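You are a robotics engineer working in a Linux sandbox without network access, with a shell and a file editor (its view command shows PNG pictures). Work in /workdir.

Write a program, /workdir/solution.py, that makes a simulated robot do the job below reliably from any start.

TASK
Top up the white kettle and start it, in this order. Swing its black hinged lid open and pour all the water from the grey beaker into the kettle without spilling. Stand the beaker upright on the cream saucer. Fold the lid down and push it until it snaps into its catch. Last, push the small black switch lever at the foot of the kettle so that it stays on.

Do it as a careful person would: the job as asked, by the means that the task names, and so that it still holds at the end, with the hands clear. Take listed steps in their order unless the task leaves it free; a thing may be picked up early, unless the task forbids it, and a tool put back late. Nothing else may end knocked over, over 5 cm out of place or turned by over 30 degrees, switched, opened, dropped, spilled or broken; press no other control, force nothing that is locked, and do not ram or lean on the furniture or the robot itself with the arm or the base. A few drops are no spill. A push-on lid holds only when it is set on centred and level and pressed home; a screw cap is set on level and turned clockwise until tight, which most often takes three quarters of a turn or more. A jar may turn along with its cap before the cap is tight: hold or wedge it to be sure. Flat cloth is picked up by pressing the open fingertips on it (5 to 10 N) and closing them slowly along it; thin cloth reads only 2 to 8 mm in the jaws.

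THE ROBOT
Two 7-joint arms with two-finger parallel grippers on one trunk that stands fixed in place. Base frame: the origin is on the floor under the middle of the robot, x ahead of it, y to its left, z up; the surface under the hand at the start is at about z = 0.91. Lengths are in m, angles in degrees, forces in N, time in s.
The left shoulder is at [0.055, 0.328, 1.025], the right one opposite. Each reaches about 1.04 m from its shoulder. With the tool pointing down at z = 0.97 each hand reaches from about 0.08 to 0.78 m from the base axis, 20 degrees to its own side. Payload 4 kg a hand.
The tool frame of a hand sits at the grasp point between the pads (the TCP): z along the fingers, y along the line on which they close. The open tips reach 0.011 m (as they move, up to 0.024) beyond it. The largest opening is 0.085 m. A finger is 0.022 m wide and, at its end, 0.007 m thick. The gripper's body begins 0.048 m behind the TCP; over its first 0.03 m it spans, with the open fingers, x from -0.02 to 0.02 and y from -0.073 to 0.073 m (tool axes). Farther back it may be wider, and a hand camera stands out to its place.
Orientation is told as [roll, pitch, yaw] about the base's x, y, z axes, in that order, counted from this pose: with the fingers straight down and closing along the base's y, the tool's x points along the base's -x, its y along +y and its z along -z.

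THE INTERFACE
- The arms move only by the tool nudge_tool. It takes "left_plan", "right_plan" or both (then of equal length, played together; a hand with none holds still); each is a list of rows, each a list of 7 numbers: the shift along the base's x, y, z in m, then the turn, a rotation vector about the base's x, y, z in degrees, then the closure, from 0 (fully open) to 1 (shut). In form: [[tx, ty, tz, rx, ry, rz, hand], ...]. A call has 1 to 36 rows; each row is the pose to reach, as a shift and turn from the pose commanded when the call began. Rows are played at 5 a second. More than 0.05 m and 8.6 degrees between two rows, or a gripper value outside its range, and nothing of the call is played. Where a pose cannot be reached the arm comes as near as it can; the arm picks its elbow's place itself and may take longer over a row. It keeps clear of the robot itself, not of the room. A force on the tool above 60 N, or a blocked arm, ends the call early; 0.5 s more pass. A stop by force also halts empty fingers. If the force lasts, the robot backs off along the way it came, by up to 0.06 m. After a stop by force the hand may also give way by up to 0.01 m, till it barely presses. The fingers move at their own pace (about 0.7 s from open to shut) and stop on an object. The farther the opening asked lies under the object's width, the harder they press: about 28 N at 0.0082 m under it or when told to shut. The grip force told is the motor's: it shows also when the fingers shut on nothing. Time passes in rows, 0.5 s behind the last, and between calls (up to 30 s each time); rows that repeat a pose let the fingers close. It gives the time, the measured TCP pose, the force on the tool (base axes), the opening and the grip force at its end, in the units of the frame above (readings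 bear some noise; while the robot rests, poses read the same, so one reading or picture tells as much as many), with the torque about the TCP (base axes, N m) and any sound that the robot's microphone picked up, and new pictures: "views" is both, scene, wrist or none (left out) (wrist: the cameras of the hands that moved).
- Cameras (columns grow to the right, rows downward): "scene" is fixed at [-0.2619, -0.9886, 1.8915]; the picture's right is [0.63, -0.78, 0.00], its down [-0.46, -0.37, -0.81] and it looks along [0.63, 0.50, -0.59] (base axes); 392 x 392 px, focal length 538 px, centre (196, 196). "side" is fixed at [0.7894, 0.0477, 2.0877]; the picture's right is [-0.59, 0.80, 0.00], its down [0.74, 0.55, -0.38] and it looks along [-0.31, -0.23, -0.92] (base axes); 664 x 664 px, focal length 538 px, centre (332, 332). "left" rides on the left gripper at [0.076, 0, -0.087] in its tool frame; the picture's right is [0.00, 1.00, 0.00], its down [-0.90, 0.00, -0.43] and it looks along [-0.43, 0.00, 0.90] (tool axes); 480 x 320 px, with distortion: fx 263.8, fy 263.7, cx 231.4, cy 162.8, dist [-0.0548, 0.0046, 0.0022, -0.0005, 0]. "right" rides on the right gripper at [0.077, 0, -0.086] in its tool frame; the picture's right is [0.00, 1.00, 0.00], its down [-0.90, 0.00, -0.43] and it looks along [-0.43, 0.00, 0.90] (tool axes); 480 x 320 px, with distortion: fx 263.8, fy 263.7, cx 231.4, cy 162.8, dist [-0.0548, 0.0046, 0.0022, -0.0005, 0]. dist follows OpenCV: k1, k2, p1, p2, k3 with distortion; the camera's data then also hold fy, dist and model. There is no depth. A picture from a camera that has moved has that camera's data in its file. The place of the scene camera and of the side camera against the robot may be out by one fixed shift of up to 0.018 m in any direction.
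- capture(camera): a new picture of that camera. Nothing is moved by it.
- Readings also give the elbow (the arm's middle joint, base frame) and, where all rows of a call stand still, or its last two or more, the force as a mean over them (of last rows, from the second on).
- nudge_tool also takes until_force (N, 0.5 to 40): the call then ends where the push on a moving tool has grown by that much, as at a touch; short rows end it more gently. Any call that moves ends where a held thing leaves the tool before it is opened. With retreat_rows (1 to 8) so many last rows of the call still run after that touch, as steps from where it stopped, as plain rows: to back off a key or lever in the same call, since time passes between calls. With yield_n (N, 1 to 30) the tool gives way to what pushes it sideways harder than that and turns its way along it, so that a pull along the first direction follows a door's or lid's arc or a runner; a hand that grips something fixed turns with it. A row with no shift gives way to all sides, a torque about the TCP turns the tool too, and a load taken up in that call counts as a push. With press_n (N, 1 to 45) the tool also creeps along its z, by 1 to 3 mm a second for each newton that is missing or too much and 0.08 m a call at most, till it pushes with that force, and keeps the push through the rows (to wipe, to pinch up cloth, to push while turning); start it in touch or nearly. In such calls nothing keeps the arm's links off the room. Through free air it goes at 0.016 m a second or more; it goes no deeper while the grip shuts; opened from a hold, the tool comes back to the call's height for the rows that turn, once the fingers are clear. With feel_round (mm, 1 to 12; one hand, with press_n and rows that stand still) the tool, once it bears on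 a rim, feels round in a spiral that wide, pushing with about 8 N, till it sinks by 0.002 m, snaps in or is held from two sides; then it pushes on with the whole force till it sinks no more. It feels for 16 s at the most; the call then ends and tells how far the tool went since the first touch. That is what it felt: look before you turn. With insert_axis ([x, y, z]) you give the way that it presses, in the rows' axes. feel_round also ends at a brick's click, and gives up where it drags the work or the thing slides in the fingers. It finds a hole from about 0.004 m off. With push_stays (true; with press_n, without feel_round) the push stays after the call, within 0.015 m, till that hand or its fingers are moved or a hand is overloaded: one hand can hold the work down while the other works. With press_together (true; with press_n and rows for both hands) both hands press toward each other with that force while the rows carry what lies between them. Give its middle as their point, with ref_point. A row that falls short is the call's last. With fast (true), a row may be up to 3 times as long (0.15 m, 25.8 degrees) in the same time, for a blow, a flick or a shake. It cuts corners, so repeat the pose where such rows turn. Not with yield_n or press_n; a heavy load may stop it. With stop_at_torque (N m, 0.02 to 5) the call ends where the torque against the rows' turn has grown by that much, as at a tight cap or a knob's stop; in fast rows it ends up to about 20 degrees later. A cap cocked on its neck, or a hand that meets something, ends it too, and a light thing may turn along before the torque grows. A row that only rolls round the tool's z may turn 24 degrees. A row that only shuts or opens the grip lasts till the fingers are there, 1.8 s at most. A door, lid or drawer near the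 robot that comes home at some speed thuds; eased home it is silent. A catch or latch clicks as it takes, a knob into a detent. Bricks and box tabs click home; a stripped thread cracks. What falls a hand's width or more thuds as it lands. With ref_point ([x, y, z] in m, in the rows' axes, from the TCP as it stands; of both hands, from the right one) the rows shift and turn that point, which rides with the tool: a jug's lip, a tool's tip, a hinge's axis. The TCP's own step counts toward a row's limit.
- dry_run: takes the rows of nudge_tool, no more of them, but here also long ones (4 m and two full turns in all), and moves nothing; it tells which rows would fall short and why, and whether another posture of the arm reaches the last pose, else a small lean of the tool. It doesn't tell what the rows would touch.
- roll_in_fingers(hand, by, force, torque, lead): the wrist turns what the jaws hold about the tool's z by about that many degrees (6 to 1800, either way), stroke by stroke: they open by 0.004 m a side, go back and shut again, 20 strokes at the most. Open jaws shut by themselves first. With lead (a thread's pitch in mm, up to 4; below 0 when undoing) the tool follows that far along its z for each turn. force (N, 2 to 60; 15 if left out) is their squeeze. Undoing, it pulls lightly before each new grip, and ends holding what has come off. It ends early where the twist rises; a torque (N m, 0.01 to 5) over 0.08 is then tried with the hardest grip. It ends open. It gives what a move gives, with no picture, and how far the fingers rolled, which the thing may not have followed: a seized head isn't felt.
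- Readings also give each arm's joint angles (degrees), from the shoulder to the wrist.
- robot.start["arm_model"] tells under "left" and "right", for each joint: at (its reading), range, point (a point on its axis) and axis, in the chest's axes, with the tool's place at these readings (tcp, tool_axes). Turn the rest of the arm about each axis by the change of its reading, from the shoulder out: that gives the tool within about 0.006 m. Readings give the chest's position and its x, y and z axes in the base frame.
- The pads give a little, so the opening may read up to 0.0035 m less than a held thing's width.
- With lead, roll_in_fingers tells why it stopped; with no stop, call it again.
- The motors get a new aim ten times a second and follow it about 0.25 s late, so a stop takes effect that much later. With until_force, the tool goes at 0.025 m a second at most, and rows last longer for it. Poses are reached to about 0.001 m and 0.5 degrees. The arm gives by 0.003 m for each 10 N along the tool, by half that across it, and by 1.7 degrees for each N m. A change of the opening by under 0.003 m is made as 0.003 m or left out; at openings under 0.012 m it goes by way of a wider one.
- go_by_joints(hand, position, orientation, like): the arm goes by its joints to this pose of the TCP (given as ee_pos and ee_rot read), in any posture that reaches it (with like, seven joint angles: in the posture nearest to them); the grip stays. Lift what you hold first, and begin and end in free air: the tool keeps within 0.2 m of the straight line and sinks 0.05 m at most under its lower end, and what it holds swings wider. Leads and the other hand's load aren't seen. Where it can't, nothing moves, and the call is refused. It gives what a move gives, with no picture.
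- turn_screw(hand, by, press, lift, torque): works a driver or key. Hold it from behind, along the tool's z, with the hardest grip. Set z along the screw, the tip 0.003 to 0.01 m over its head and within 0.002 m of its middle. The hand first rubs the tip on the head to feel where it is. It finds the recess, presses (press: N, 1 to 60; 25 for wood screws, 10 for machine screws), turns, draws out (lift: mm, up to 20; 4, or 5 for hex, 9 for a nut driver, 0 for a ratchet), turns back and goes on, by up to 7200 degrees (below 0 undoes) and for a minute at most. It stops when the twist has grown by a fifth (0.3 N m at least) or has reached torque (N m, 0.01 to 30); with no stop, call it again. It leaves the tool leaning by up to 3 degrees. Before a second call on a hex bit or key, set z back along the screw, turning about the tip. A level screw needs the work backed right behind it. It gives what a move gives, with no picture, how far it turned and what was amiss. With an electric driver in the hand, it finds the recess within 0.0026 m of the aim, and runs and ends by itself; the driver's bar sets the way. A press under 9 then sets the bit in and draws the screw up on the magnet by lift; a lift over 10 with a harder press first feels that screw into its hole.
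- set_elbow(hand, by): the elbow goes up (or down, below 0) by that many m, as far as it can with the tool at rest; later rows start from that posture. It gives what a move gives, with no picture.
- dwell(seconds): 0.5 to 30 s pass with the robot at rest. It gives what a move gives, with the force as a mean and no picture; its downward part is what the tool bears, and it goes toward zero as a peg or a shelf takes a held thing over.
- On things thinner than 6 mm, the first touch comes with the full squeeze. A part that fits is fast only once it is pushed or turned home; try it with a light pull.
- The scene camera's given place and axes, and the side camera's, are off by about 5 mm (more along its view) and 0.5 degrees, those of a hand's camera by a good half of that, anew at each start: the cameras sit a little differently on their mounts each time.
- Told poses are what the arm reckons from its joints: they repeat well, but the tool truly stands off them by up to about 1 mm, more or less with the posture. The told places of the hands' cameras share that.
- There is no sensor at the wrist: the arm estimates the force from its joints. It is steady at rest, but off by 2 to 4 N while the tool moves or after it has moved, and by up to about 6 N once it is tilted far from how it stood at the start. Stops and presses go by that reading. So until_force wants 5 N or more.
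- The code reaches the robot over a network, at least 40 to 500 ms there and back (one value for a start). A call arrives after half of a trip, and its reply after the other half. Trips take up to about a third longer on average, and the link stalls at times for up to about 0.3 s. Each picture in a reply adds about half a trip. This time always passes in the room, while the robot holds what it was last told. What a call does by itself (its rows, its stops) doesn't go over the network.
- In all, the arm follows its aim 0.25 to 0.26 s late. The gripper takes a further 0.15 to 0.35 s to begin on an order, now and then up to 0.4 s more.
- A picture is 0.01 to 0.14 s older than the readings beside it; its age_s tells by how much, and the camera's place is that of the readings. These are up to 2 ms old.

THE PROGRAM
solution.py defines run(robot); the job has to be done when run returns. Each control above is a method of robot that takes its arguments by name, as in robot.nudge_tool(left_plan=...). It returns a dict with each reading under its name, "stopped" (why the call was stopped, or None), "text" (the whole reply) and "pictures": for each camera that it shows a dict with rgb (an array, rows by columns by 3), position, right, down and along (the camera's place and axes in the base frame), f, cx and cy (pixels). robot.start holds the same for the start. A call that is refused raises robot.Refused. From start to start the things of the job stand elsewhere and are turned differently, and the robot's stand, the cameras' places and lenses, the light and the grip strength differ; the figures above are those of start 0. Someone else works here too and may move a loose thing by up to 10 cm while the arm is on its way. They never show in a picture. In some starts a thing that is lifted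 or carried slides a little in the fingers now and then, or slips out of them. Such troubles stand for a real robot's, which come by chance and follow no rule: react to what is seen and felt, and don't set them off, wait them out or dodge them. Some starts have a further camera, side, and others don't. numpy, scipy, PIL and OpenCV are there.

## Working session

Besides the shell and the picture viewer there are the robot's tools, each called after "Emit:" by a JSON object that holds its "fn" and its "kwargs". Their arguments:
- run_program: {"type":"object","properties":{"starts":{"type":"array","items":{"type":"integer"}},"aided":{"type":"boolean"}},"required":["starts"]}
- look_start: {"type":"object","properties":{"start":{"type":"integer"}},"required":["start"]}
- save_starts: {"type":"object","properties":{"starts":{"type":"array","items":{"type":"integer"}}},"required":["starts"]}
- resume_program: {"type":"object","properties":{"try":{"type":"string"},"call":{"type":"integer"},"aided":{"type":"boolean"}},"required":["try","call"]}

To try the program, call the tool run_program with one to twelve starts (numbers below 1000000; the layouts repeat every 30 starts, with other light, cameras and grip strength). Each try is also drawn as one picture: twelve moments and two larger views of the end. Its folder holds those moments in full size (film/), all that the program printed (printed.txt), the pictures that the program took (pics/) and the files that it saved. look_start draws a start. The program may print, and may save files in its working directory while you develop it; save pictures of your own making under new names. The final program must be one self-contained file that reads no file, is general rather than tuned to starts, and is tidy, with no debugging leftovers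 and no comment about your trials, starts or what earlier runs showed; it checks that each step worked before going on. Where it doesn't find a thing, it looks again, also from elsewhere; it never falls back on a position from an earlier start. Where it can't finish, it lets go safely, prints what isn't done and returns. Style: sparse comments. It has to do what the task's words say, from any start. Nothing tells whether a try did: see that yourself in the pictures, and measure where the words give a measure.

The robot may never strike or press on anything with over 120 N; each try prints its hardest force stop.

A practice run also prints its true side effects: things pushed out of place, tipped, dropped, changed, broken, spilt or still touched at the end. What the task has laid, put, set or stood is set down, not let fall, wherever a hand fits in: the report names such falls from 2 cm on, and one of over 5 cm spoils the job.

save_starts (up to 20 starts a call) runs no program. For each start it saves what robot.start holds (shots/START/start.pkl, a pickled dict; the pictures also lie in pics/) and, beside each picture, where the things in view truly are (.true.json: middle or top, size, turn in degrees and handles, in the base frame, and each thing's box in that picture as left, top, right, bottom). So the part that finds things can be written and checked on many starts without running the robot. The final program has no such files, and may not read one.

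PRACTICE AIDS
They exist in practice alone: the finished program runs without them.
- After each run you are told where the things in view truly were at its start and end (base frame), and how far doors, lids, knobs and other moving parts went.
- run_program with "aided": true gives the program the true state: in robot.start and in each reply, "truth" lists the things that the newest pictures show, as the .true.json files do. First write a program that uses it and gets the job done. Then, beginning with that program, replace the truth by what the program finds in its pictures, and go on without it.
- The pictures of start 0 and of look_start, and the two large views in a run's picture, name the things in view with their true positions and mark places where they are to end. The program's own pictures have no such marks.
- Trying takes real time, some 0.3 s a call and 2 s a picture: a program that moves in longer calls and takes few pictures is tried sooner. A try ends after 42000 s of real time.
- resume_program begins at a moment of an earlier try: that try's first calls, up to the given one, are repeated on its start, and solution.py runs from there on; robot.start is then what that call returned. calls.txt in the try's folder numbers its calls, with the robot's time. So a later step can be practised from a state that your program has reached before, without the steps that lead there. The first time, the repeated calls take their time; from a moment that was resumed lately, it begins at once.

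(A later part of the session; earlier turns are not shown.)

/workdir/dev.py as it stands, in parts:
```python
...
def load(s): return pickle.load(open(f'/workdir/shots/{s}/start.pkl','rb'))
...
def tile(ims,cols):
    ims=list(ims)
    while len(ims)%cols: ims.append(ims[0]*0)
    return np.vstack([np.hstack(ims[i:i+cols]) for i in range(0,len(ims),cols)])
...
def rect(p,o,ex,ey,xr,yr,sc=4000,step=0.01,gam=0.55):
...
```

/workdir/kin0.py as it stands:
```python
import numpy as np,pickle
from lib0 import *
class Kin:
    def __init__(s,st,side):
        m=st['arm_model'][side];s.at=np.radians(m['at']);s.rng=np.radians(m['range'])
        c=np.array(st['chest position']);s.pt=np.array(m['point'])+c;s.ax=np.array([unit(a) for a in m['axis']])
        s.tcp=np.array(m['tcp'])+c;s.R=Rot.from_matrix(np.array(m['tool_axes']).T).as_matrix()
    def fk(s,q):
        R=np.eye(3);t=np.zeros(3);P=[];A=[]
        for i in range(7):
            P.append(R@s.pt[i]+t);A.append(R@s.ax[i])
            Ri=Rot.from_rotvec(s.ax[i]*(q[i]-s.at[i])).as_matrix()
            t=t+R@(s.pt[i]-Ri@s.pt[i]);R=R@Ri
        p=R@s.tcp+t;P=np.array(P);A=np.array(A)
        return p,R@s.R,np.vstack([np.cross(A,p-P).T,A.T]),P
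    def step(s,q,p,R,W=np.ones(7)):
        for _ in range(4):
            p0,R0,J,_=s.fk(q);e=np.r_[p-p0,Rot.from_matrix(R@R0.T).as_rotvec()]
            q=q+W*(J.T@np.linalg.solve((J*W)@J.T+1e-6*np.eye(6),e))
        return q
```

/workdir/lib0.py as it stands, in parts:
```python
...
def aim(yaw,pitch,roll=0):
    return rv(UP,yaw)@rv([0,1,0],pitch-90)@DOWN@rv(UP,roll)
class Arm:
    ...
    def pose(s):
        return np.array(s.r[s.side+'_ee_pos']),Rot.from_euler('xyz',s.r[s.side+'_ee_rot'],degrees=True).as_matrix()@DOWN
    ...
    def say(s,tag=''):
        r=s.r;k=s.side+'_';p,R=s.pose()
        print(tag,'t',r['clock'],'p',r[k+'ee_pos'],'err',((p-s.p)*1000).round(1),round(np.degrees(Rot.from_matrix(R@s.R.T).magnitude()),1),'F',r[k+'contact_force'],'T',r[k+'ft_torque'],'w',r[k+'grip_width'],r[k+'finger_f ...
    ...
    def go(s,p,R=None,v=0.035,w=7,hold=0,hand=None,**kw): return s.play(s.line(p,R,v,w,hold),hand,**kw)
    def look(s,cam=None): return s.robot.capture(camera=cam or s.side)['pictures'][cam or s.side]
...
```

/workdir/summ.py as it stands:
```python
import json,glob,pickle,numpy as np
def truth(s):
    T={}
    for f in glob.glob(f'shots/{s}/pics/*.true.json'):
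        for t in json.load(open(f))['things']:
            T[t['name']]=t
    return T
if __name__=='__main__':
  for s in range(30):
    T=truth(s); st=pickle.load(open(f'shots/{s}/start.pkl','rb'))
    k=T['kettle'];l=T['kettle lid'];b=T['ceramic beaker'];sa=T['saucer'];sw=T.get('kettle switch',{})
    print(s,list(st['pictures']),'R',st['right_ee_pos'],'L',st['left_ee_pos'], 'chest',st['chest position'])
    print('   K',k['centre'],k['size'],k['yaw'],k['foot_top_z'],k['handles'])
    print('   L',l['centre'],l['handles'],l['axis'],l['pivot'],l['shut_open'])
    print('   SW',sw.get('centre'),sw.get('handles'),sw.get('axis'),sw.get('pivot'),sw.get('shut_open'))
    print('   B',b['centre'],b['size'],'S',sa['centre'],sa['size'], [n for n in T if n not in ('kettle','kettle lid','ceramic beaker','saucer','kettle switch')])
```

```bash
cd /workdir; cat > an2.py <<'E'
from kin0 import *
from dev import load
np.set_printoptions(suppress=True,linewidth=200,precision=1)
k=Kin(load(0),'right')
for q0,p0,P,q1,pe,t in pickle.load(open('runs/004_start0/log.pkl','rb')):
    q=np.radians(q0)
    pm,Rm,J,_=k.fk(np.radians(q1))
    for p,R in P: q=k.step(q,p,R)
    n=np.linalg.svd(J)[2][-1]; n*=np.sign(n[0])
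    d=np.array(q1)-np.degrees(q)
    print(len(P),t,np.array(q1),'null %.1f'%(d@n),(n*10).round(0),'fk',(pm-pe[0])*1000)
E
python3 an2.py
```

```text
10 2.6 [-107.7  -17.3  -80.8   89.8  -17.2   93.  -153.5] null -0.0 [ 2.  5. -4. -0.  4. -2. -6.] fk [ 0.2 -0.1  0.2]
6 4.7 [-117.6   -5.1  -93.4   80.9  -21.2   86.5 -127.1] null 1.7 [ 3. -3.  7. -0. -4.  1.  3.] fk [ 0.3 -0.3 -0.4]
10 7.3 [-117.4   -5.   -93.2   80.9  -21.1   86.4 -127.3] null 0.1 [ 3. -3.  7. -0. -4.  1.  3.] fk [ 0.4 -1.1  0.1]
2 8.4 [-113.7    7.7  -99.3   90.   -17.2   71.8 -127.5] null -4.4 [ 6.  4.  1. -0.  5. -2. -5.] fk [ 0.4  0.2 -0.2]
2 9.6 [-109.7   16.8  -97.    98.4  -20.8   59.8 -119.1] null -0.1 [ 2.  4. -3.  0.  6. -2. -6.] fk [ 0.1 -0.1 -0.5]
2 10.7 [-103.5   28.7  -94.6  105.5  -22.2   47.9 -110. ] null 1.3 [ 1.  4. -3.  0.  6. -2. -6.] fk [-0.   0.1 -0.7]
1 11.7 [-100.8   35.2  -93.7  108.5  -23.1   42.2 -104.8] null -0.2 [ 1.  3. -3.  0.  6. -2. -6.] fk [ 0.4 -0.1  0. ]
10 14.3 [-100.9   35.2  -93.7  108.5  -23.    42.2 -104.8] null 0.1 [ 1.  3. -3.  0.  6. -2. -6.] fk [ 0.4 -0.8 -0.3]
2 15.4 [-103.3   42.7  -93.8  106.8  -16.9   55.9  -98.6] null 0.0 [ 1.  4. -4.  0.  6. -2. -6.] fk [ 0.4 -0.1 -0.2]
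2 16.5 [-103.9   48.9  -93.4  104.3  -11.4   69.6  -93.4] null 0.1 [ 1.  4. -4.  0.  5. -1. -6.] fk [ 0.2 -0.1  0. ]
10 19.2 [-103.8   48.8  -93.3  104.1  -11.3   69.8  -93.5] null 0.0 [ 1.  4. -4.  0.  5. -1. -6.] fk [ 0.1 -0.4 -0.4]
4 20.6 [-111.9   36.6  -97.5  110.4  -22.4   46.2 -102.7] null -0.7 [ 1.  3. -3.  0.  6. -2. -6.] fk [-0.   0.1 -0.2]
4 22.3 [-120.1   17.3 -106.3  113.1  -36.7   24.  -116.8] null -1.3 [ 3.  2.  0. -0.  7. -2. -6.] fk [ 0.3 -0.4  0.2]
4 25.8 [-111.9   -7.8  -98.6  102.1  -13.6   17.3 -173.6] null 64.7 [ 2. -1.  4. -0. -7.  0.  6.] fk [-0.  -0.6 -0.8]
1 26.8 [-115.2  -17.8  -96.4   96.8  -21.1   21.6 -176.5] null 5.0 [ 1. -2.  3. -0. -7.  1.  6.] fk [ 0.3 -0.1 -0.1]
10 29.5 [-115.1  -18.   -96.3   97.   -21.2   21.3 -176.5] null 0.1 [ 1. -2.  3. -0. -7.  1.  6.] fk [ 0.3 -0.1 -0.5]
5 31.1 [-111.4  -16.8  -91.4  103.4  -53.4   13.4 -176.5] null 23.7 [ 0. -2.  2. -0. -7.  2.  6.] fk [ 0.2 -0.6 -0.4]
5 33.7 [-109.2  -22.2  -85.7  110.  -113.9   14.7 -152.9] null 35.7 [ 0.  3. -3. -0. -5. -4.  7.] fk [ 0.1 -0.2 -0.5]
5 35.4 [-108.5  -28.7  -84.4  113.1 -146.2   16.  -160.5] null 9.4 [ 0.  2. -2. -0. -6. -1.  7.] fk [ 0.4 -0.1 -0.7]
10 38.0 [-108.5  -28.7  -84.4  113.1 -146.1   16.1 -160.4] null -0.0 [ 0.  2. -2. -0. -6. -1.  7.] fk [ 0.4  0.1 -0.5]
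4 39.6 [-103.5  -10.1  -99.3  101.8 -150.5  -17.6 -164.6] null 1.5 [ 2. -2.  3. -0. -7.  1.  6.] fk [ 0.2 -0.6 -0.3]
4 41.1 [-126.1   -5.1 -123.9   91.9 -174.8  -36.6 -158.2] null -9.9 [ 6. -1.  7. -0. -3.  0.  2.] fk [ 0.4 -0.5  0.6]
4 43.0 [-174.    -2.9 -174.1   90.1 -175.1  -42.5 -163.9] null -62.2 [ 7. -0.  7. -0. -1.  0.  1.] fk [ 0.6  0.2 -0. ]
10 45.6 [-173.9   -2.9 -173.9   90.1 -175.2  -42.5 -163.9] null 0.2 [ 7. -0.  7. -0. -1.  0.  1.] fk [ 0.6 -0.5  0.3]
3 46.9 [-158.7   -3.2 -160.6   89.5 -171.2  -46.3 -175.4] null 19.2 [ 7. -0.  7. -0. -1.  0.  1.] fk [-0.1 -0.3 -0.2]
10 49.6 [-158.8   -3.2 -160.7   89.5 -171.2  -46.3 -175.4] null -0.1 [ 7. -0.  7. -0. -1.  0.  1.] fk [-0.1 -0.2 -0.3]
3 51.2 [-168.6   -4.4 -166.8   94.6 -176.5  -35.8 -174.4] null -8.4 [ 7. -0.  7. -0. -1. -0.  1.] fk [ 0.1 -0.7 -0.1]
10 53.8 [-168.5   -4.4 -166.8   94.6 -176.5  -35.8 -174.4] null 0.1 [ 7. -0.  7. -0. -1. -0.  1.] fk [ 0.1  0.2 -0.3]
10 57.5 [-168.5   -4.4 -166.8   94.6 -176.5  -35.8 -174.4] null -0.0 [ 7. -0.  7. -0. -1. -0.  1.] fk [ 0.1  0.2 -0.3]
3 58.5 [-172.1   -2.7 -170.3   96.9 -176.5  -36.2 -174.2] null -5.4 [ 7. -0.  7. -0. -1. -0.  1.] fk [ 0.3  0.2 -0.5]
10 61.1 [-172.    -2.7 -170.2   96.8 -176.5  -36.3 -174.2] null 0.1 [ 7. -0.  7. -0. -1. -0.  1.] fk [0.1 0.2 0.1]
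10 71.9 [ -70.4  -11.6  -47.1   97.6  -38.8   62.9 -128.7] null 0.0 [ 8.  2.  5.  0.  3. -2. -3.] fk [ 0.1  0.1 -0.2]
5 74.6 [  -8.2    7.5   -5.7   99.8   -3.5   23.  -174.5] null 65.6 [ 6. -0.  7.  0. -3.  0.  3.] fk [-0.1  0.2 -0.3]
10 77.3 [  -8.3    7.5   -5.8   99.7   -3.3   23.  -174.6] null -0.2 [ 6. -0.  7.  0. -3.  0.  3.] fk [ 0.4 -0.2  0.1]
```

```bash
cd /workdir; cat > e3.py <<'E'
def run(robot):
    a=Arm(robot,'right');log=[]
    a.go([0.55,-0.3,1.3],aim(30,40))
    a.go([0.58,-0.3,1.45],aim(30,0,0))
    for roll,h in ((0,0),(90,0),(180,0),(180,1),(180,0.16)):
        a.go([0.58,-0.3,1.45],aim(30,0,roll),hand=h,hold=6);a.say()
        log.append((a.pose(),a.look('side'),a.look()))
    pickle.dump(log,open('log.pkl','wb'))
E
cat lib0.py e3.py > solution.py
```

```text
(no output)
```

Emit:
{"fn": "run_program", "kwargs": {"starts": [2]}}

```text
start 2: the program ran to its end; ended at 30 s after 17 calls; force stops 0; side effects: none; picture: runs/005_start2/film.png
truly, at the start (base frame, m): kettle lid middle [0.796, -0.492, 1.125], turned to -0.0 degrees (shut 0.0, open 82.0); ceramic beaker middle [0.546, -0.489, 0.958], turned -177.0 degrees; kettle middle [0.775, -0.512, 1.024], turned -135.0 degrees; saucer middle [0.59, -0.305, 0.92], turned -65.0 degrees; kettle switch middle [0.69, -0.46, 0.948], turned to 0.0 degrees (shut 0.0, open 14.0); handkerchief middle [0.349, 0.467, 0.88], its own corners [[0.355, 0.331, 0.88], [0.483, 0.468, 0.88], [0.345, 0.596, 0.881], [0.218, 0.459, 0.881]], 100% lying open; linen napkin middle [0.548, 0.265, 0.88], its own corners [[0.548, 0.067, 0.88], [0.746, 0.265, 0.88], [0.548, 0.463, 0.88], [0.35, 0.265, 0.88]], 100% lying open; ironing board middle [0.562, 0.251, 0.439], turned 135.0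 degrees; top drawer middle [0.589, -0.423, 0.78], slid to 0.0 (shut 0.0, open 0.475)
truly, at the end (base frame, m): kettle lid middle [0.796, -0.492, 1.125], turned to -0.0 degrees (shut 0.0, open 82.0); ceramic beaker middle [0.546, -0.489, 0.958], turned -177.0 degrees; kettle middle [0.775, -0.512, 1.024], turned -135.0 degrees; saucer middle [0.59, -0.305, 0.92], turned -65.0 degrees; kettle switch middle [0.69, -0.46, 0.948], turned to 0.0 degrees (shut 0.0, open 14.0); handkerchief middle [0.349, 0.467, 0.88], its own corners [[0.355, 0.331, 0.88], [0.483, 0.468, 0.88], [0.345, 0.596, 0.881], [0.218, 0.459, 0.881]], 100% lying open; tea box middle [0.791, -0.516, 1.473], turned -135.0 degrees; linen napkin middle [0.548, 0.265, 0.88], its own corners [[0.548, 0.067, 0.88], [0.746, 0.265, 0.88], [0.548, 0.463, 0.88], [0.35, 0.265, 0.88]], 100% lying open; tea box middle [0.89, -0.417, 1.473], turned -134.0 degrees; tea box middle [0.691, -0.617, 1.473], turned -138.0 degrees; ironing board middle [0.562, 0.251, 0.439], turned 135.0 degrees; tea box middle [0.99, -0.317, 1.473], turned -133.0 degrees; tea box middle [0.59, -0.717, 1.473], turned -136.0 degrees; ceramic beaker middle [0.97, -0.463, 1.486], turned -136.0 degrees; juice box middle [0.683, -0.605, 1.733], turned -134.0 degrees; cocoa box middle [0.768, -0.529, 1.769], turned -137.0 degrees
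truly, parts that move: kettle lid turns from 0 (shut) to 82 (open) degrees: -0 at the start, -0 to -0 on the way, -0 at the end; kettle switch turns from 0 (shut) to 14 (open) degrees: 0 at the start, 0 to 0 on the way, 0 at the end; top drawer slides from 0 (shut) to 475 (open) mm: 0 at the start, 0 to 0 on the way, 0 at the end
 t 7.3 p [0.5791, -0.3001, 1.4495] err [-0.9 -0.1 -0.5] 0.3 F [2.9, -0.8, -1.8] T [0.35, -0.19, 0.36] w 0.0853 0.1 q [109.8, -58.2, 37.8, 94.2, 81.8, 46.9, 150.2] stop None
 t 13.4 p [0.5802, -0.3004, 1.45] err [ 0.2 -0.4  0. ] 0.3 F [3.1, 0.3, -2.0] T [0.38, -0.06, 0.27] w 0.0853 0.0 q [103.2, -53.7, 43.2, 94.4, 73.7, 37.5, 63.1] stop None
 t 19.4 p [0.5803, -0.3001, 1.45] err [ 0.3 -0.1  0. ] 0.1 F [2.0, 0.6, -3.3] T [0.26, -0.29, 0.16] w 0.0853 0.0 q [91.6, -44.7, 51.4, 94.8, 48.1, 22.6, -10.9] stop None
 t 24.2 p [0.5803, -0.3001, 1.45] err [ 0.3 -0.1  0. ] 0.2 F [2.0, 0.6, -3.4] T [0.27, -0.29, 0.16] w 0.0 22.3 q [91.6, -44.7, 51.4, 94.8, 48.1, 22.6, -10.9] stop None
 t 28.5 p [0.5803, -0.3001, 1.45] err [ 0.3 -0.1  0. ] 0.2 F [2.0, 0.5, -3.3] T [0.26, -0.28, 0.17] w 0.0715 0.0 q [91.6, -44.7, 51.4, 94.8, 48.1, 22.6, -10.9] stop None
```

```bash
cd /workdir; cat runs/005_start2/calls.txt | head -8; python3 -c "
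from dev import *
L=pickle.load(open('runs/005_start2/log.pkl','rb'))
ims=[]
for i,e in ((1,0),(0,1),(2,1),(3,1)):
    (p,R),pic,w=L[i]
    ims.append(rect(pic,p,R[:,2],R[:,e],(-0.38,0.04),(-0.12,0.12),sc=2300))
cv2.imwrite('v/a.png',tile(ims,2))"
```

```text
1 2.7 s nudge_tool
2 5.0 s nudge_tool
3 7.3 s nudge_tool
4 7.7 s capture
5 8.4 s capture
6 13.4 s nudge_tool
7 13.8 s capture
8 14.4 s capture
```

View /workdir/v/a.png

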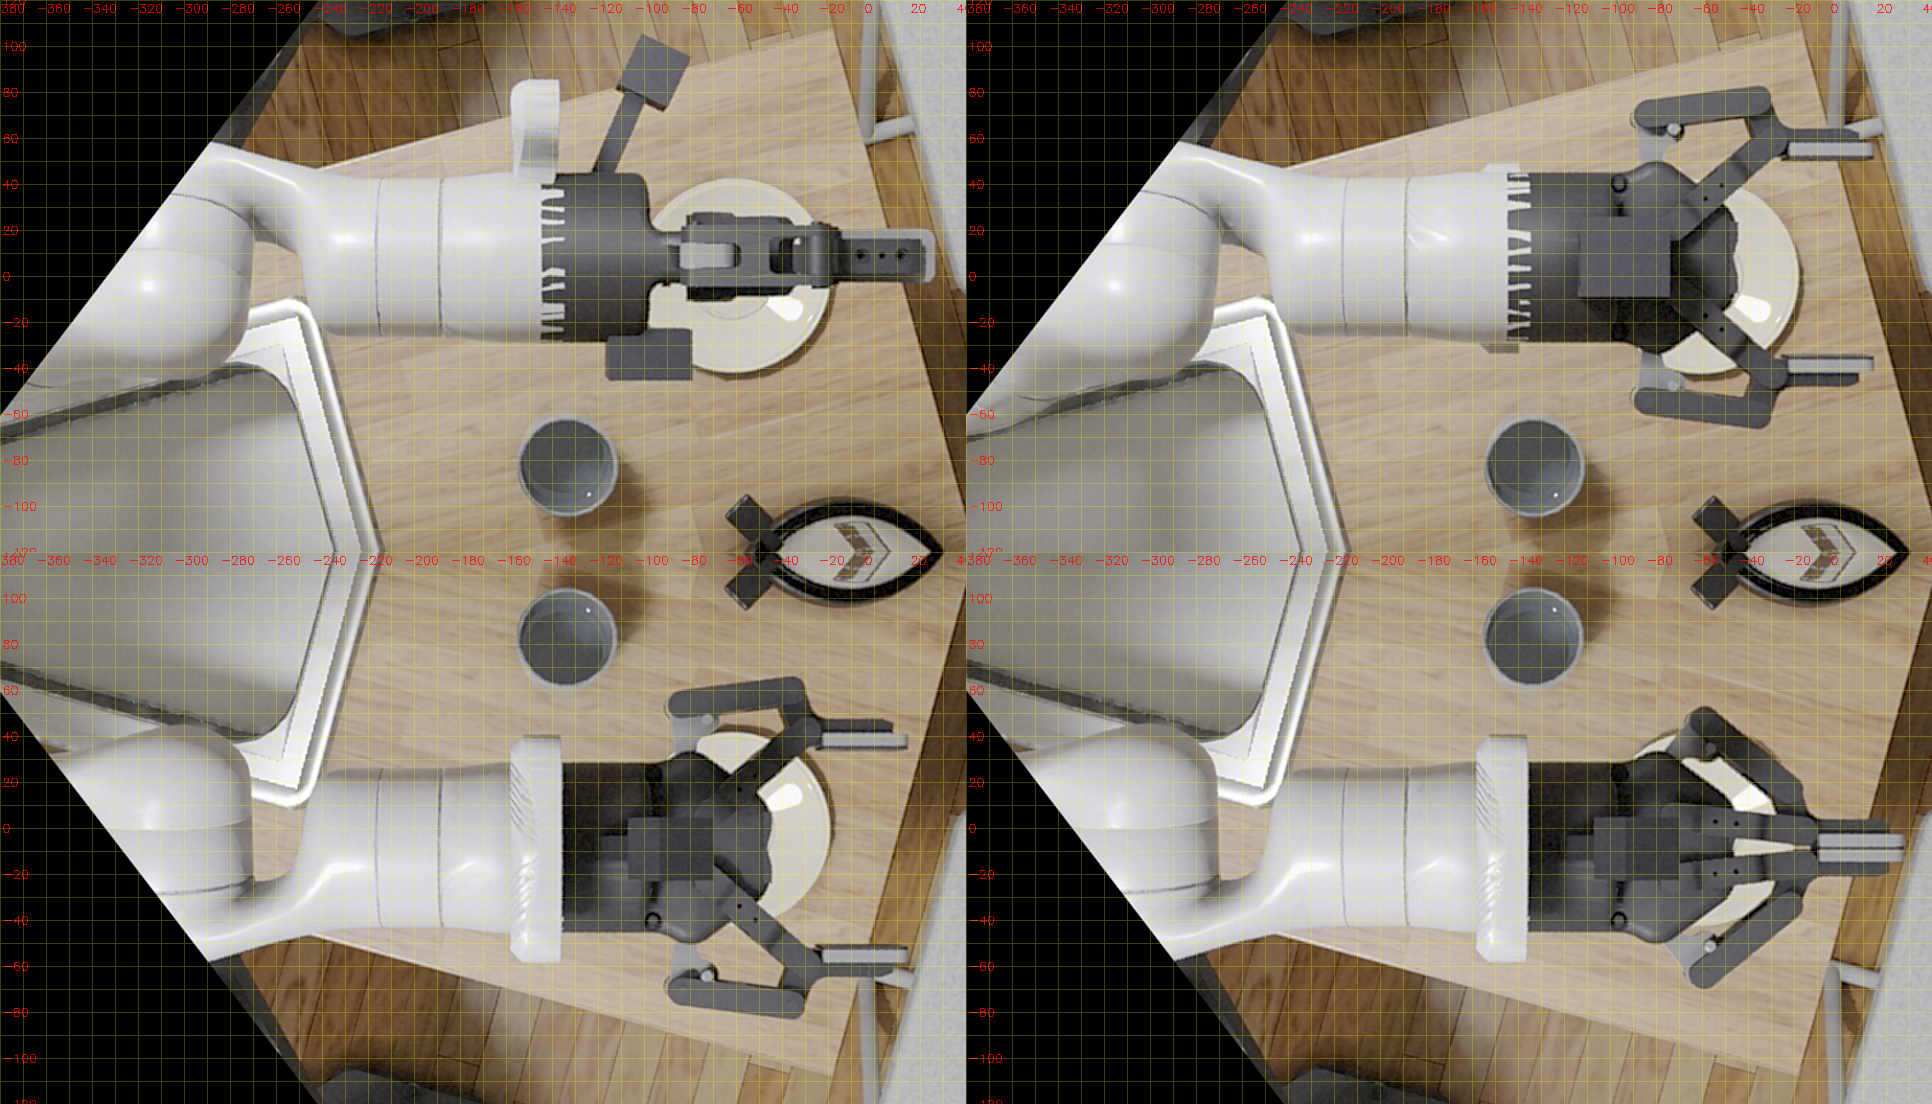

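```bash
cd /workdir; cat > p_core.py <<'E'
"""Top up the kettle and start it: lid open, pour, beaker on the saucer, lid shut, switch on."""
from collections import namedtuple

import cv2
import numpy as np
from scipy.spatial.transform import Rotation

X, Y, UP = np.eye(3)
FINGERS_DOWN = np.diag([-1.0, 1.0, -1.0])
COUNTER = 0.91
OPEN = 0.0853

BEAKER_RADIUS, BEAKER_HEIGHT = 0.0365, 0.095
SAUCER_RADIUS, SAUCER_RIM, SAUCER_WELL = 0.0745, 0.930, 0.918
BOTTLE_RADIUS, BOTTLE_TOP = 0.034, 1.13

# Kettle frame: origin on the floor under its axis, y towards the spout, x towards its back.
MOUTH = 1.122
HINGE = np.array([0.0, -0.059, 1.125])
KNOB = np.array([0.0, 0.016, 1.148])
LID_OPEN = 82.0
LEVER_OUT = np.array([-0.866, -0.5, 0.0])
LEVER_PIVOT = 0.071 * LEVER_OUT + 0.948 * UP
LEVER_PAD = 0.116 * LEVER_OUT + 0.952 * UP
LEVER_ON = 14.0
HANDLE = np.array([[0, -0.060, 1.106], [0, -0.100, 1.106], [0, -0.120, 1.086],
                   [0, -0.126, 0.995], [0, -0.108, 0.973], [0, -0.073, 0.973]])


class Trouble(Exception):
    pass


# ---------------------------------------------------------------- geometry

def length(v):
    return np.sqrt(np.einsum("...i,...i", v, v))


def unit(v):
    v = np.asarray(v, float)
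    return v / length(v)[..., None]


def turn(axis, degrees):
    return Rotation.from_rotvec(np.asarray(axis) * np.radians(degrees)[..., None]).as_matrix()


def apply(R, v):
    return np.einsum("...ij,...j->...i", R, v)


def inverse(R):
    return np.swapaxes(R, -1, -2)


def turn_between(R0, R1):
    return Rotation.from_matrix(R1 @ inverse(R0)).as_rotvec()


def heading(degrees):
    return apply(turn(UP, degrees), X)


def bearing(v):
    return np.degrees(np.arctan2(v[..., 1], v[..., 0]))


def aim(yaw, pitch, roll=0.0):
    """Fingers along this heading, this far below level, the camera on top at roll 0."""
    return turn(UP, yaw) @ turn(Y, pitch - 90.0) @ FINGERS_DOWN @ turn(UP, roll + 180.0)


def blend(a, b, share):
    spin = Rotation.from_rotvec(turn_between(a[1], b[1]) * share).as_matrix()
    return a[0] + (b[0] - a[0]) * share, spin @ a[1]


def level(xy, z):
    return np.array([xy[0], xy[1], z])


def tip_reach(width):
    return float(np.interp(width, [0.0, 0.025, 0.05, 0.072, OPEN], [0.024, 0.0235, 0.021, 0.016, 0.011]))


class Kettle:
    def __init__(self, x, y, yaw):
        self.origin, self.yaw, self.axes = np.array([x, y, 0.0]), yaw, turn(UP, yaw)

    def at(self, point):
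        return self.origin + np.asarray(point) @ self.axes.T

    def on_lid(self, point, angle):
        return self.at(HINGE + (np.asarray(point) - HINGE) @ turn(X, angle).T)

    def on_lever(self, point, angle):
        swing = turn(unit(np.cross(UP, LEVER_OUT)), angle)
        return self.at(LEVER_PIVOT + (np.asarray(point) - LEVER_PIVOT) @ swing.T)


# ---------------------------------------------------------------- clearance

def cylinder(middle, axis, radius, half, taper=0.0):
    def distance(p):
        d = p - middle
        h = d @ axis
        out = np.sqrt(np.maximum(np.einsum("...i,...i", d, d) - h * h, 0)) - radius + taper * np.clip(h, -half, half)
        end = np.abs(h) - half
        return np.minimum(np.maximum(out, end), 0) + np.hypot(np.maximum(out, 0), np.maximum(end, 0))
    return distance


def post(xy, radius, top, taper=0.0):
    return cylinder(level(xy, (top + COUNTER) / 2), UP, radius, (top - COUNTER) / 2, taper)


def rod(a, b, radius):
    def distance(p):
        share = np.clip((p - a) @ (b - a) / ((b - a) @ (b - a)), 0, 1)
        return length(p - a - share[..., None] * (b - a)) - radius
    return distance


def block(kettle, low, high):
    def distance(p):
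        local = (p - kettle.origin) @ kettle.axes
        out = np.maximum(np.array(low) - local, local - np.array(high))
        return np.minimum(out.max(-1), 0) + length(np.maximum(out, 0))
    return distance


def kettle_obstacles(kettle, lid):
    """(name, distance function, clearance wanted) for the kettle and the corner that it stands in."""
    k = kettle
    found = [("counter", lambda p: p[..., 2] - COUNTER, 0.02),
             ("wall", block(k, [0.15, -2, 0], [1, 2, 3]), 0.03),
             ("shelf", block(k, [-0.035, -2, 1.41], [1, 2, 3]), 0.04),
             ("tap", block(k, [-0.11, -0.61, 0], [1, -0.5, 1.3]), 0.04),
             ("iron", block(k, [-0.4, 0.27, 0], [1, 0.6, 1.04]), 0.04),
             ("body", post(k.origin, 0.0705, MOUTH, 0.1), 0.018),
             ("body", rod(k.at([0, 0.05, 1.105]), k.at([0, 0.07, 1.112]), 0.012), 0.018),
             ("lever", post(k.origin, 0.091, 0.934), 0.015),
             ("lever", rod(k.at(LEVER_PIVOT), k.at(LEVER_PAD), 0.013), 0.02),
             ("handle", rod(k.at([0, -0.06, 1.103]), k.at([0, -0.115, 1.1]), 0.015), 0.015),
             ("handle", rod(k.at([0, -0.117, 1.1]), k.at([0, -0.12, 0.98]), 0.018), 0.015)]
    if lid is not None:
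        normal = k.axes @ turn(X, lid) @ UP
        found += [("lid", cylinder(k.on_lid([0, 0, 1.126], lid), normal, 0.058, 0.008), 0.02),
                  ("lid", cylinder(k.on_lid(KNOB, lid), normal, 0.011, 0.005), 0.02)]
    return found


def hand_balls(width):
    """Balls (x, y, z, radius) that cover the hand; the first four are the fingers."""
    shut, side, tip = 1 - width / OPEN, width / 2 + 0.005, tip_reach(width)
    pairs = [(0, side, tip - 0.008, 0.012), (0, side, tip - 0.026, 0.013),
             (0, side + 0.011, tip - 0.047, 0.017), (0, 0.056 - 0.02 * shut, -0.06 + 0.014 * shut, 0.018),
             (0, 0.054 - 0.003 * shut, -0.085 + 0.021 * shut, 0.018), (0, 0.018, -0.076, 0.027),
             (0.06, 0.027, -0.151, 0.024)]
    balls = [(x, s * y, z, r) for x, y, z, r in pairs for s in (1, -1)]
    balls += [(0, 0, z, 0.041) for z in (-0.12, -0.155, -0.19, -0.23)]
    balls += [(0, 0, -0.27, 0.05), (0, 0, -0.31, 0.058), (-0.04, 0, -0.101, 0.025),
              (0.081, 0, -0.1, 0.02), (0.055, 0, -0.113, 0.012)]
    return np.array(balls)


# ---------------------------------------------------------------- arm model and path search

class Chain:
    """Batched kinematics of one arm."""

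    def __init__(self, start, side):
        model, chest = start["arm_model"][side], np.array(start["chest position"])
        axes = np.array(start["chest axes"]).T
        self.rest, self.limits = np.radians(model["at"]), np.radians(model["range"]).T
        self.points, self.axes = chest + np.array(model["point"]) @ axes.T, unit(model["axis"]) @ axes.T
        self.tcp = chest + axes @ model["tcp"]
        self.tool = Rotation.from_matrix(axes @ np.array(model["tool_axes"]).T).as_matrix()
        self.skew = [np.cross(np.eye(3), a) for a in self.axes]
        self.shoulder = self.points[1]

    def forward(self, q):
        R, t = np.tile(np.eye(3), (len(q), 1, 1)), 0.0
        points, axes = np.empty((2, len(q), 7, 3))
        for i, K in enumerate(self.skew):
            points[:, i], axes[:, i] = R @ self.points[i] + t, R @ self.axes[i]
            a = (q[:, i] - self.rest[i])[:, None, None]
            R = R @ (np.eye(3) + np.sin(a) * K + (1 - np.cos(a)) * (K @ K))
            t = points[:, i] - R @ self.points[i]
        return R @ self.tcp + t, R @ self.tool, points, axes

    def follow(self, q, pose, rounds=2):
        """The least change of the joints towards a pose, as the arm makes it, and the miss before the last round."""
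        for _ in range(rounds):
            p, R, points, axes = self.forward(q)
            miss = np.concatenate([pose[0] - p, 0.3 * turn_between(R, pose[1])], 1)
            Jt = np.concatenate([np.cross(axes, p[:, None] - points), 0.3 * axes], 2)
            step = (Jt @ np.linalg.solve(inverse(Jt) @ Jt + 2e-5 * np.eye(6), miss[..., None]))[..., 0]
            step /= np.maximum(1, np.abs(step).max(1, keepdims=True) / 0.5)
            q = np.clip(q + step, *self.limits)
        return q, length(miss)

    def balls(self, q, hand):
        p, R, points, _ = self.forward(q)
        shoulder, elbow, wrist = points[:, 1], points[:, 3], points[:, 5]
        links = [elbow + (wrist - elbow) * s for s in (0.8, 0.6, 0.4, 0.2, 0)] + [0.7 * elbow + 0.3 * shoulder]
        middles = np.concatenate([p[:, None] + hand[..., :3] @ inverse(R), np.stack(links, 1)], 1)
        radii = np.r_[hand.reshape(-1, *hand.shape[-2:])[0, :, 3], 0.047, 0.047, 0.05, 0.055, 0.07, 0.055]
        return middles, radii


# A straight piece of path: its end pose, the jaws' opening, what the fingers (or the whole hand) may come
# close to, and points of a held thing in the tool frame.
Leg = namedtuple("Leg", "pose width touch skip load", defaults=(OPEN, (), (), None))
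Plan = namedtuple("Plan", "values joints cost worst why")


class Search:
    """Finds the free values of a path, and a posture to begin it in, by playing many on the arm model."""

    def __init__(self, chain, obstacles):
        self.chain, self.obstacles = chain, obstacles
        self.rng = np.random.default_rng(0)

    def note(self, name, margin):
        self.margins[name] = np.minimum(self.margins.get(name, 1.0), margin)

    def check_room(self, q, leg, wider=1.0):
        hand = hand_balls(leg.width)
        own = len(hand)
        if leg.load is not None:
            load = np.broadcast_to(leg.load, (len(q), *leg.load.shape[-2:]))
            hand = np.concatenate([np.tile(hand, (len(q), 1, 1)), np.pad(load, ((0, 0), (0, 0), (0, 1)))], 1)
        middles, radii = self.chain.balls(q, hand)
        for name, distance, wanted in self.obstacles:
            if name in leg.skip:
                continue
            gaps = distance(middles) - radii
            if name in leg.touch:
                gaps[:, :4] = gaps[:, own:hand.shape[-2]] = 1.0
            if name == "own base":
                gaps = gaps[:, :-6]
            self.note(name, gaps.min(1) / (wanted * wider))

    def check_joints(self, q):
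        low, high = self.chain.limits
        self.note("joint range", np.degrees(np.minimum(q - low, high - q)).min(1) / 20)
        self.note("straight wrist", 0.3 + np.degrees(np.abs(q[:, 5])) / 30)

    def check_swing(self, q0, q1, leg):
        ends = self.chain.forward(q0)[0], self.chain.forward(q1)[0]
        for share in np.linspace(0.15, 0.85, 6):
            q = q0 + (q1 - q0) * share
            p = self.chain.forward(q)[0]
            self.check_room(q, Leg(None, leg.width), 1.5)
            self.note("swing", (0.19 - length(p - ends[0] - (ends[1] - ends[0]) * share)) / 0.05)
            self.note("swing", (p[:, 2] - np.minimum(ends[0][:, 2], ends[1][:, 2]) + 0.045) / 0.02)

    def play(self, q, legs):
        pose = self.chain.forward(q)[:2]
        for leg in legs:
            end = np.broadcast_to(leg.pose[0], pose[0].shape), np.broadcast_to(leg.pose[1], pose[1].shape)
            size = np.maximum(length(end[0] - pose[0]) / 0.04, np.degrees(length(turn_between(pose[1], end[1]))) / 10)
            steps = int(np.percentile(size, 80)) + 1
            for i in range(1, steps + 1):
                before = q
                q, miss = self.chain.follow(q, blend(pose, end, i / steps), 3)
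                self.note("reach", 1.1 - miss / 0.002)
                self.note("whip", (45 - np.degrees(np.abs(q - before)).max(1) / np.maximum(size / steps, 0.5)) / 25)
                self.check_joints(q)
                self.check_room(q, leg)
            pose = end

    def best(self, build, ranges, now, repost=False, guess=None, rounds=7, size=160):
        """build(values) gives the legs and a cost; with repost, the first leg is a move by joints."""
        names, rng = list(ranges), self.rng
        low, high = np.array([ranges[n] for n in names], float).reshape(-1, 2).T
        size = size if names or repost else 1
        now = np.tile(now, (size, 1))
        values, q = rng.uniform(low, high, (size, len(names))), now.copy()
        if guess:
            values[0] = np.clip([guess.get(n, v) for n, v in zip(names, values[0])], low, high)
        if repost:
            q[size // 4:] = rng.uniform(*(0.7 * self.chain.limits), (size - size // 4, 7))
            q[size // 4:, 3] = 1.2
        for step in range(rounds):
            self.margins = {}
            legs, cost = build(dict(zip(names, values.T)))
            if repost:
                first = legs[0].pose
                q, _ = self.chain.follow(q, (first[0], np.broadcast_to(first[1], (size, 3, 3))), 25 if step == 0 else 10)
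                self.check_swing(now, q, legs[0])
                cost = cost + 0.004 * length(q - now)
            self.play(q, legs)
            margins = np.array([np.broadcast_to(m, size) for m in self.margins.values()])
            lack = np.minimum(1 - margins, 4 + np.log1p(np.abs(margins)))
            cost = cost + (lack ** 2).sum(0)
            order = np.argsort(cost)
            top = order[0]
            plan = Plan(dict(zip(names, values[top])), q[top], cost[top], margins[:, top].min(),
                        list(self.margins)[margins[:, top].argmin()])
            if size == 1:
                break
            keep = size // 10
            parents = order[np.r_[np.arange(keep), rng.integers(0, keep, size - keep)]]
            spread = 0.3 * 0.75 ** step * rng.uniform(0.2, 1, (size, 1)) * (np.arange(size) >= keep)[:, None]
            values = np.clip(values[parents] + spread * (high - low) * rng.normal(size=values.shape), low, high)
            q = q[parents] + (3 * spread * rng.normal(size=q.shape) if repost else 0)
        return plan
E
cat > p_paths.py <<'E'


# ---------------------------------------------------------------- the paths of the job

GRIP_DEPTH, GRIP_SHORT = 0.031, 0.003
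KNOB_WIDTH, KNOB_GAP = 0.022, 0.05
FULL_TILT = 112.0


def drawn_back(pose, back, up=0.0):
    return pose[0] - back * pose[1][..., :, 2] + up * UP, pose[1]


def knob_pose(kettle, v, angle):
    """The pads' lower front corners on the knob, clear of the lid's dome."""
    R = turn(kettle.axes[:, 0], angle) @ aim(kettle.yaw + v["yaw"], v["pitch"])
    return kettle.on_lid(KNOB, angle) - apply(R, [-0.004, 0, tip_reach(KNOB_WIDTH) - 0.009]), R


def lid_legs(kettle, v, begin, end):
    first, last = knob_pose(kettle, v, begin), knob_pose(kettle, v, end)
    near = dict(touch=("body",), skip=("lid",))
    legs = [Leg(drawn_back(first, 0.16, 0.02)), Leg(drawn_back(first, 0.06), KNOB_GAP), Leg(first, KNOB_GAP, **near)]
    legs += [Leg(knob_pose(kettle, v, a), KNOB_WIDTH, **near) for a in np.linspace(begin, end, 7)[1:]]
    return legs + [Leg(drawn_back(last, 0.13), KNOB_GAP, **near)]


def grip_pose(rim, yaw, pitch):
    return rim - GRIP_DEPTH * UP - GRIP_SHORT * heading(yaw), aim(yaw, pitch)


# A held beaker: the middle of its rim in the tool frame, and its turn against the tool.
Hold = namedtuple("Hold", "rim axes")


def hold_of(pose, rim, upright=UP):
    axis = apply(inverse(pose[1]), upright)
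    ahead = unit(np.cross(Y, axis))
    ahead = ahead * np.sign(ahead[..., 2:])
    return Hold(apply(inverse(pose[1]), rim - pose[0]), np.stack([ahead, np.cross(axis, ahead), axis], -1))


def carrying(hold, rim, axes):
    R = axes @ inverse(hold.axes)
    return rim - apply(R, hold.rim), R


def load_points(hold):
    ring = BEAKER_RADIUS * heading(np.arange(0, 360, 36.0))
    points = np.concatenate([ring - depth * UP for depth in np.linspace(0, BEAKER_HEIGHT, 4)])
    return hold.rim[..., None, :] + points @ inverse(hold.axes)


def pour_pose(kettle, v, hold, tilt):
    """The beaker tipped to the hand's right, its lip just short of the middle of the kettle's mouth."""
    way = kettle.yaw - 90 + v["way"] + (v["way_end"] - v["way"]) * tilt / FULL_TILT
    ahead = heading(way)
    swing = turn(heading(way + 90), np.broadcast_to(tilt, np.shape(way)))
    height = MOUTH + v["height"] + np.interp(tilt, [0, 30, 50, 70, 90], [0.085, 0.075, 0.048, 0.018, 0])
    lip = kettle.at([0, 0.004, 0]) + height[..., None] * UP - 0.014 * ahead
    return carrying(hold, lip - BEAKER_RADIUS * apply(swing, ahead), swing @ turn(UP, way + 90 - v["lean"]))


def fetch_legs(beaker, v):
    grip = grip_pose(beaker, v["yaw"], v["pitch"])
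    before = grip[0] - 0.075 * heading(v["yaw"]) + 0.035 * UP, grip[1]
    above = before[0] - 0.015 * heading(v["yaw"]) + 0.13 * UP, grip[1]
    return [Leg(above), Leg(before, touch=("beaker",)), Leg(grip, skip=("beaker",))], hold_of(grip, beaker)


def pour_legs(kettle, v, hold, pose):
    """From where the beaker is lifted to the full tilt and back to the front of the kettle."""
    held = dict(width=2 * BEAKER_RADIUS, skip=("beaker",), load=load_points(hold))
    ready = pour_pose(kettle, v, hold, 0.0)
    front = ready[0] - 0.14 * kettle.axes[:, 0], ready[1]
    lifted = pose[0] * [1, 1, 0] + 1.08 * UP, pose[1]
    legs = [Leg(lifted, touch=("counter", "saucer", "lever", "bottle", "handle"), **held), Leg(front, **held), Leg(ready, **held)]
    tilts = np.linspace(0, FULL_TILT, 9)
    return legs + [Leg(pour_pose(kettle, v, hold, t), **held) for t in np.r_[tilts[1:], tilts[-3::-2]]] + [Leg(front, **held)]


def place_legs(saucer, v, hold):
    held = dict(width=2 * BEAKER_RADIUS, skip=("beaker",), load=load_points(hold))
    down = carrying(hold, level(saucer, SAUCER_WELL + BEAKER_HEIGHT), turn(UP, v["set_yaw"]))
    away = down[0] - 0.07 * heading(v["set_yaw"]) + 0.04 * UP, down[1]
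    return [Leg(drawn_back(down, 0, 0.08), **held), Leg(down, touch=("counter", "saucer"), **held),
            Leg(away, skip=("beaker",)), Leg(drawn_back(away, 0, 0.14), skip=("beaker",))]


def poke_pose(point, R):
    """The shut fingers' lowest end edge on a point."""
    edge = -0.009 * np.clip(3 * R[..., 2, :1], -1, 1) * X + tip_reach(0.0) * UP
    return point - apply(R, edge), R


def lever_legs(kettle, v):
    R = aim(kettle.yaw + v["yaw"], v["pitch"], v["roll"])
    touch = poke_pose(kettle.at(LEVER_PAD), R)
    over = touch[0] + 0.025 * UP, R
    return [Leg(drawn_back(over, 0.16, 0.08), 0.0), Leg(drawn_back(over, 0.05), 0.0), Leg(over, 0.0, ("lever",)),
            Leg((touch[0] - 0.012 * UP, R), 0.0, ("lever", "counter"))]


POUR_RANGES = dict(way=(-50, 50), way_end=(-60, 30), lean=(5, 45), height=(0.025, 0.06))
KNOB_RANGES = dict(yaw=(-25, 35), pitch=(15, 45))
LEVER_RANGES = dict(yaw=(-20, 80), pitch=(35, 70), roll=(-25, 25))


def robot_obstacles(chain, other, joints):
    points = other.forward(joints[None])
    line = [*points[2][0, [1, 3, 5]], points[0][0]]
    return [("other arm", rod(a, b, 0.09), 0.05) for a, b in zip(line, line[1:])] + [
        ("mast", rod(np.array([-0.02, 0, 0.7]), np.array([-0.02, 0, 1.9]), 0.06), 0.05),
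        ("own base", rod(chain.shoulder - 0.3 * UP, chain.shoulder, 0.07), 0.04)]
E
cat > t_plan.py <<'E'
import sys,time
exec(open('p_core.py').read()+open('p_paths.py').read())
from dev import load,truth
np.set_printoptions(suppress=True,linewidth=200,precision=0)
def show(n,pl): print('  ',n,'cost %.2f worst %.2f'%(pl.cost,pl.worst),pl.why,{k:round(float(v),3 if abs(v)<1 else 0) for k,v in pl.values.items()},np.degrees(pl.joints))
for s in map(int,sys.argv[1:]):
    st=load(s);T=truth(s);l=T['kettle lid'];k=Kettle(*l['centre'][:2],bearing(np.array(l['axis'])))
    side='left' if k.origin[1]>0 else 'right';o='left' if side=='right' else 'right'
    ch=Chain(st,side);oc=Chain(st,o)
    b=level(T['ceramic beaker']['centre'],COUNTER+BEAKER_HEIGHT);sa=np.array(T['saucer']['centre'])
    base=robot_obstacles(ch,oc,oc.rest)+[('bottle',post(k.at([0.06,-0.22,0]),BOTTLE_RADIUS,BOTTLE_TOP),0.02),('saucer',post(sa,SAUCER_RADIUS,SAUCER_RIM),0.015)]
    B=[('beaker',post(b,BEAKER_RADIUS,b[2]),0.03)]
    t=time.time();print(s)
    pl=Search(ch,base+B+kettle_obstacles(k,0)).best(lambda v:(lid_legs(k,v,0,82),0),KNOB_RANGES,ch.rest,True);show('lid',pl)
    def build(v):
        legs,hold=fetch_legs(b,v)
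        return legs+pour_legs(k,v,hold,legs[-1].pose)+place_legs(sa,v,hold),3*v['height']
    r=bearing(b-ch.shoulder);r2=bearing(sa-ch.shoulder)
    p2=Search(ch,base+B+kettle_obstacles(k,82)).best(build,dict(yaw=(r-110,r+110),pitch=(12,35),set_yaw=(r2-90,r2+90),**POUR_RANGES),pl.joints,True,rounds=10);show('pour',p2)
    B=[('beaker',post(sa,BEAKER_RADIUS,1.014),0.03)]
    p3=Search(ch,base+B+kettle_obstacles(k,0)).best(lambda v:(lever_legs(k,v),0),LEVER_RANGES,pl.joints,True);show('lever',p3)
    print('   t',round(time.time()-t,1))
E
export OMP_NUM_THREADS=1 OPENBLAS_NUM_THREADS=1; (python3 t_plan.py 0 8 12 14 15 > o1.txt 2>&1 &  python3 t_plan.py 17 20 21 24 29 > o2.txt 2>&1; wait); cat o1.txt o2.txt
```

```text
0
   lid cost 0.01 worst 1.00 straight wrist {'yaw': -23.0, 'pitch': 15.0} [-138.  -67.  -81.   36.  -14.   79.  -62.]
   pour cost 0.18 worst 0.86 joint range {'yaw': -102.0, 'pitch': 20.0, 'set_yaw': -77.0, 'way': 17.0, 'way_end': -31.0, 'lean': 18.0, 'height': 0.053} [-109.  -75.  -69.   76.   -8.  100.  -68.]
   lever cost 0.13 worst 0.66 lever {'yaw': 28.0, 'pitch': 35.0, 'roll': -0.093} [-115.  -45.  -53.  114.  -80.   63.   61.]
   t 11.0
8
   lid cost 0.01 worst 1.00 joint range {'yaw': -11.0, 'pitch': 18.0} [-138.  -70.  -65.   47.  -43.   67.  -43.]
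   pour cost 0.43 worst 0.60 lid {'yaw': -74.0, 'pitch': 26.0, 'set_yaw': -60.0, 'way': 28.0, 'way_end': -36.0, 'lean': 12.0, 'height': 0.048} [-125.  -77.  -60.   78.  -39.   72.  -40.]
   lever cost 0.12 worst 0.66 lever {'yaw': -20.0, 'pitch': 35.0, 'roll': -0.014} [-133.  -65.  -71.   52.  -39.   82.  -44.]
   t 10.4
12
   lid cost 0.02 worst 1.00 mast {'yaw': -19.0, 'pitch': 29.0} [-140.  -62.  -64.   45.  -42.   82.  -39.]
   pour cost 0.14 worst 1.00 other arm {'yaw': -104.0, 'pitch': 19.0, 'set_yaw': -81.0, 'way': 14.0, 'way_end': -35.0, 'lean': 18.0, 'height': 0.045} [-108.  -77.  -62.  100.   -7.   80.  -59.]
   lever cost 0.34 worst 0.47 lever {'yaw': 37.0, 'pitch': 61.0, 'roll': 16.0} [-154.  -36.  -75.   69.  -63.   97.   32.]
   t 10.4
14
   lid cost 0.01 worst 1.00 other arm {'yaw': 26.0, 'pitch': 45.0} [ 30.  17.  63.  65. -23.  62.  10.]
   pour cost 0.27 worst 0.77 lid {'yaw': 71.0, 'pitch': 29.0, 'set_yaw': -74.0, 'way': 21.0, 'way_end': -43.0, 'lean': 16.0, 'height': 0.057} [ 80. -22. 129. 101. -34.  98. 123.]
   lever cost 0.22 worst 0.57 lever {'yaw': 80.0, 'pitch': 39.0, 'roll': 25.0} [-30.  26.  40.  75. -66.  97.  78.]
   t 10.5
15
   lid cost 0.01 worst 1.00 other arm {'yaw': 28.0, 'pitch': 40.0} [ 27.  32.  72.  56. -43.  62.  13.]
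   pour cost 0.51 worst 0.48 lid {'yaw': 2.0, 'pitch': 29.0, 'set_yaw': 44.0, 'way': 28.0, 'way_end': -36.0, 'lean': 8.0, 'height': 0.058} [   0.   42.   91.  101. -103.   96.  102.]
   lever cost 0.12 worst 0.66 lever {'yaw': 49.0, 'pitch': 35.0, 'roll': -0.01} [ 38.  11.  79. 104. -69.  47.  80.]
   t 10.8
17
   lid cost 0.01 worst 1.00 other arm {'yaw': 29.0, 'pitch': 15.0} [-129.  -45. -127.   63.   34.   35.  -74.]
   pour cost 0.57 worst 0.56 straight wrist {'yaw': -43.0, 'pitch': 14.0, 'set_yaw': 67.0, 'way': 29.0, 'way_end': -18.0, 'lean': 21.0, 'height': 0.048} [-135.  -46. -104.  101.   55.  -82.  -74.]
   lever cost 0.12 worst 0.66 lever {'yaw': 25.0, 'pitch': 35.0, 'roll': 0.136} [-123.  -38. -127.   65.   11.   48.  -52.]
   t 10.8
20
   lid cost 0.01 worst 1.00 other arm {'yaw': -2.0, 'pitch': 30.0} [ 37.  31.  62.  68. -55.  40.  32.]
   pour cost 0.13 worst 0.99 straight wrist {'yaw': -16.0, 'pitch': 16.0, 'set_yaw': -49.0, 'way': -8.0, 'way_end': -34.0, 'lean': 14.0, 'height': 0.039} [ 61.  37.  57.  96.  38. -21. -64.]
   lever cost 0.12 worst 0.66 lever {'yaw': -9.0, 'pitch': 35.0, 'roll': 0.126} [ 53.  22.  64.  92. -58.  31.  48.]
   t 10.4
21
   lid cost 0.01 worst 1.00 other arm {'yaw': 31.0, 'pitch': 44.0} [ 27.  20.  60.  62. -27.  62.  12.]
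   pour cost 0.41 worst 0.61 swing {'yaw': -112.0, 'pitch': 29.0, 'set_yaw': -77.0, 'way': 7.0, 'way_end': -43.0, 'lean': 14.0, 'height': 0.051} [ 71.  69. 112.  83.  -6. 102. -70.]
   lever cost 0.38 worst 0.56 beaker {'yaw': 80.0, 'pitch': 35.0, 'roll': -25.0} [-28.  23.  34.  81. -67.  90. 128.]
   t 10.4
24
   lid cost 0.01 worst 1.00 other arm {'yaw': 30.0, 'pitch': 44.0} [ 28.  21.  62.  62. -28.  62.  12.]
   pour cost 0.23 worst 0.73 lid {'yaw': -77.0, 'pitch': 31.0, 'set_yaw': -48.0, 'way': 25.0, 'way_end': -50.0, 'lean': 23.0, 'height': 0.048} [ 72.  76. 124.  69. -31.  98. -53.]
   lever cost 0.12 worst 0.66 lever {'yaw': 53.0, 'pitch': 35.0, 'roll': 0.329} [ 21.  -4.  58. 110. -54.  42.  78.]
   t 9.8
29
   lid cost 0.01 worst 1.00 other arm {'yaw': 27.0, 'pitch': 44.0} [ 30.  16.  62.  67. -22.  59.  10.]
   pour cost 0.18 worst 0.93 joint range {'yaw': -81.0, 'pitch': 22.0, 'set_yaw': -66.0, 'way': 19.0, 'way_end': -34.0, 'lean': 22.0, 'height': 0.052} [ 73.  63.  84.  58.   5.  98. -83.]
   lever cost 0.12 worst 0.66 lever {'yaw': 58.0, 'pitch': 35.0, 'roll': 0.009} [ 10.   6.  69. 106. -64.  67.  96.]
   t 10.1
```

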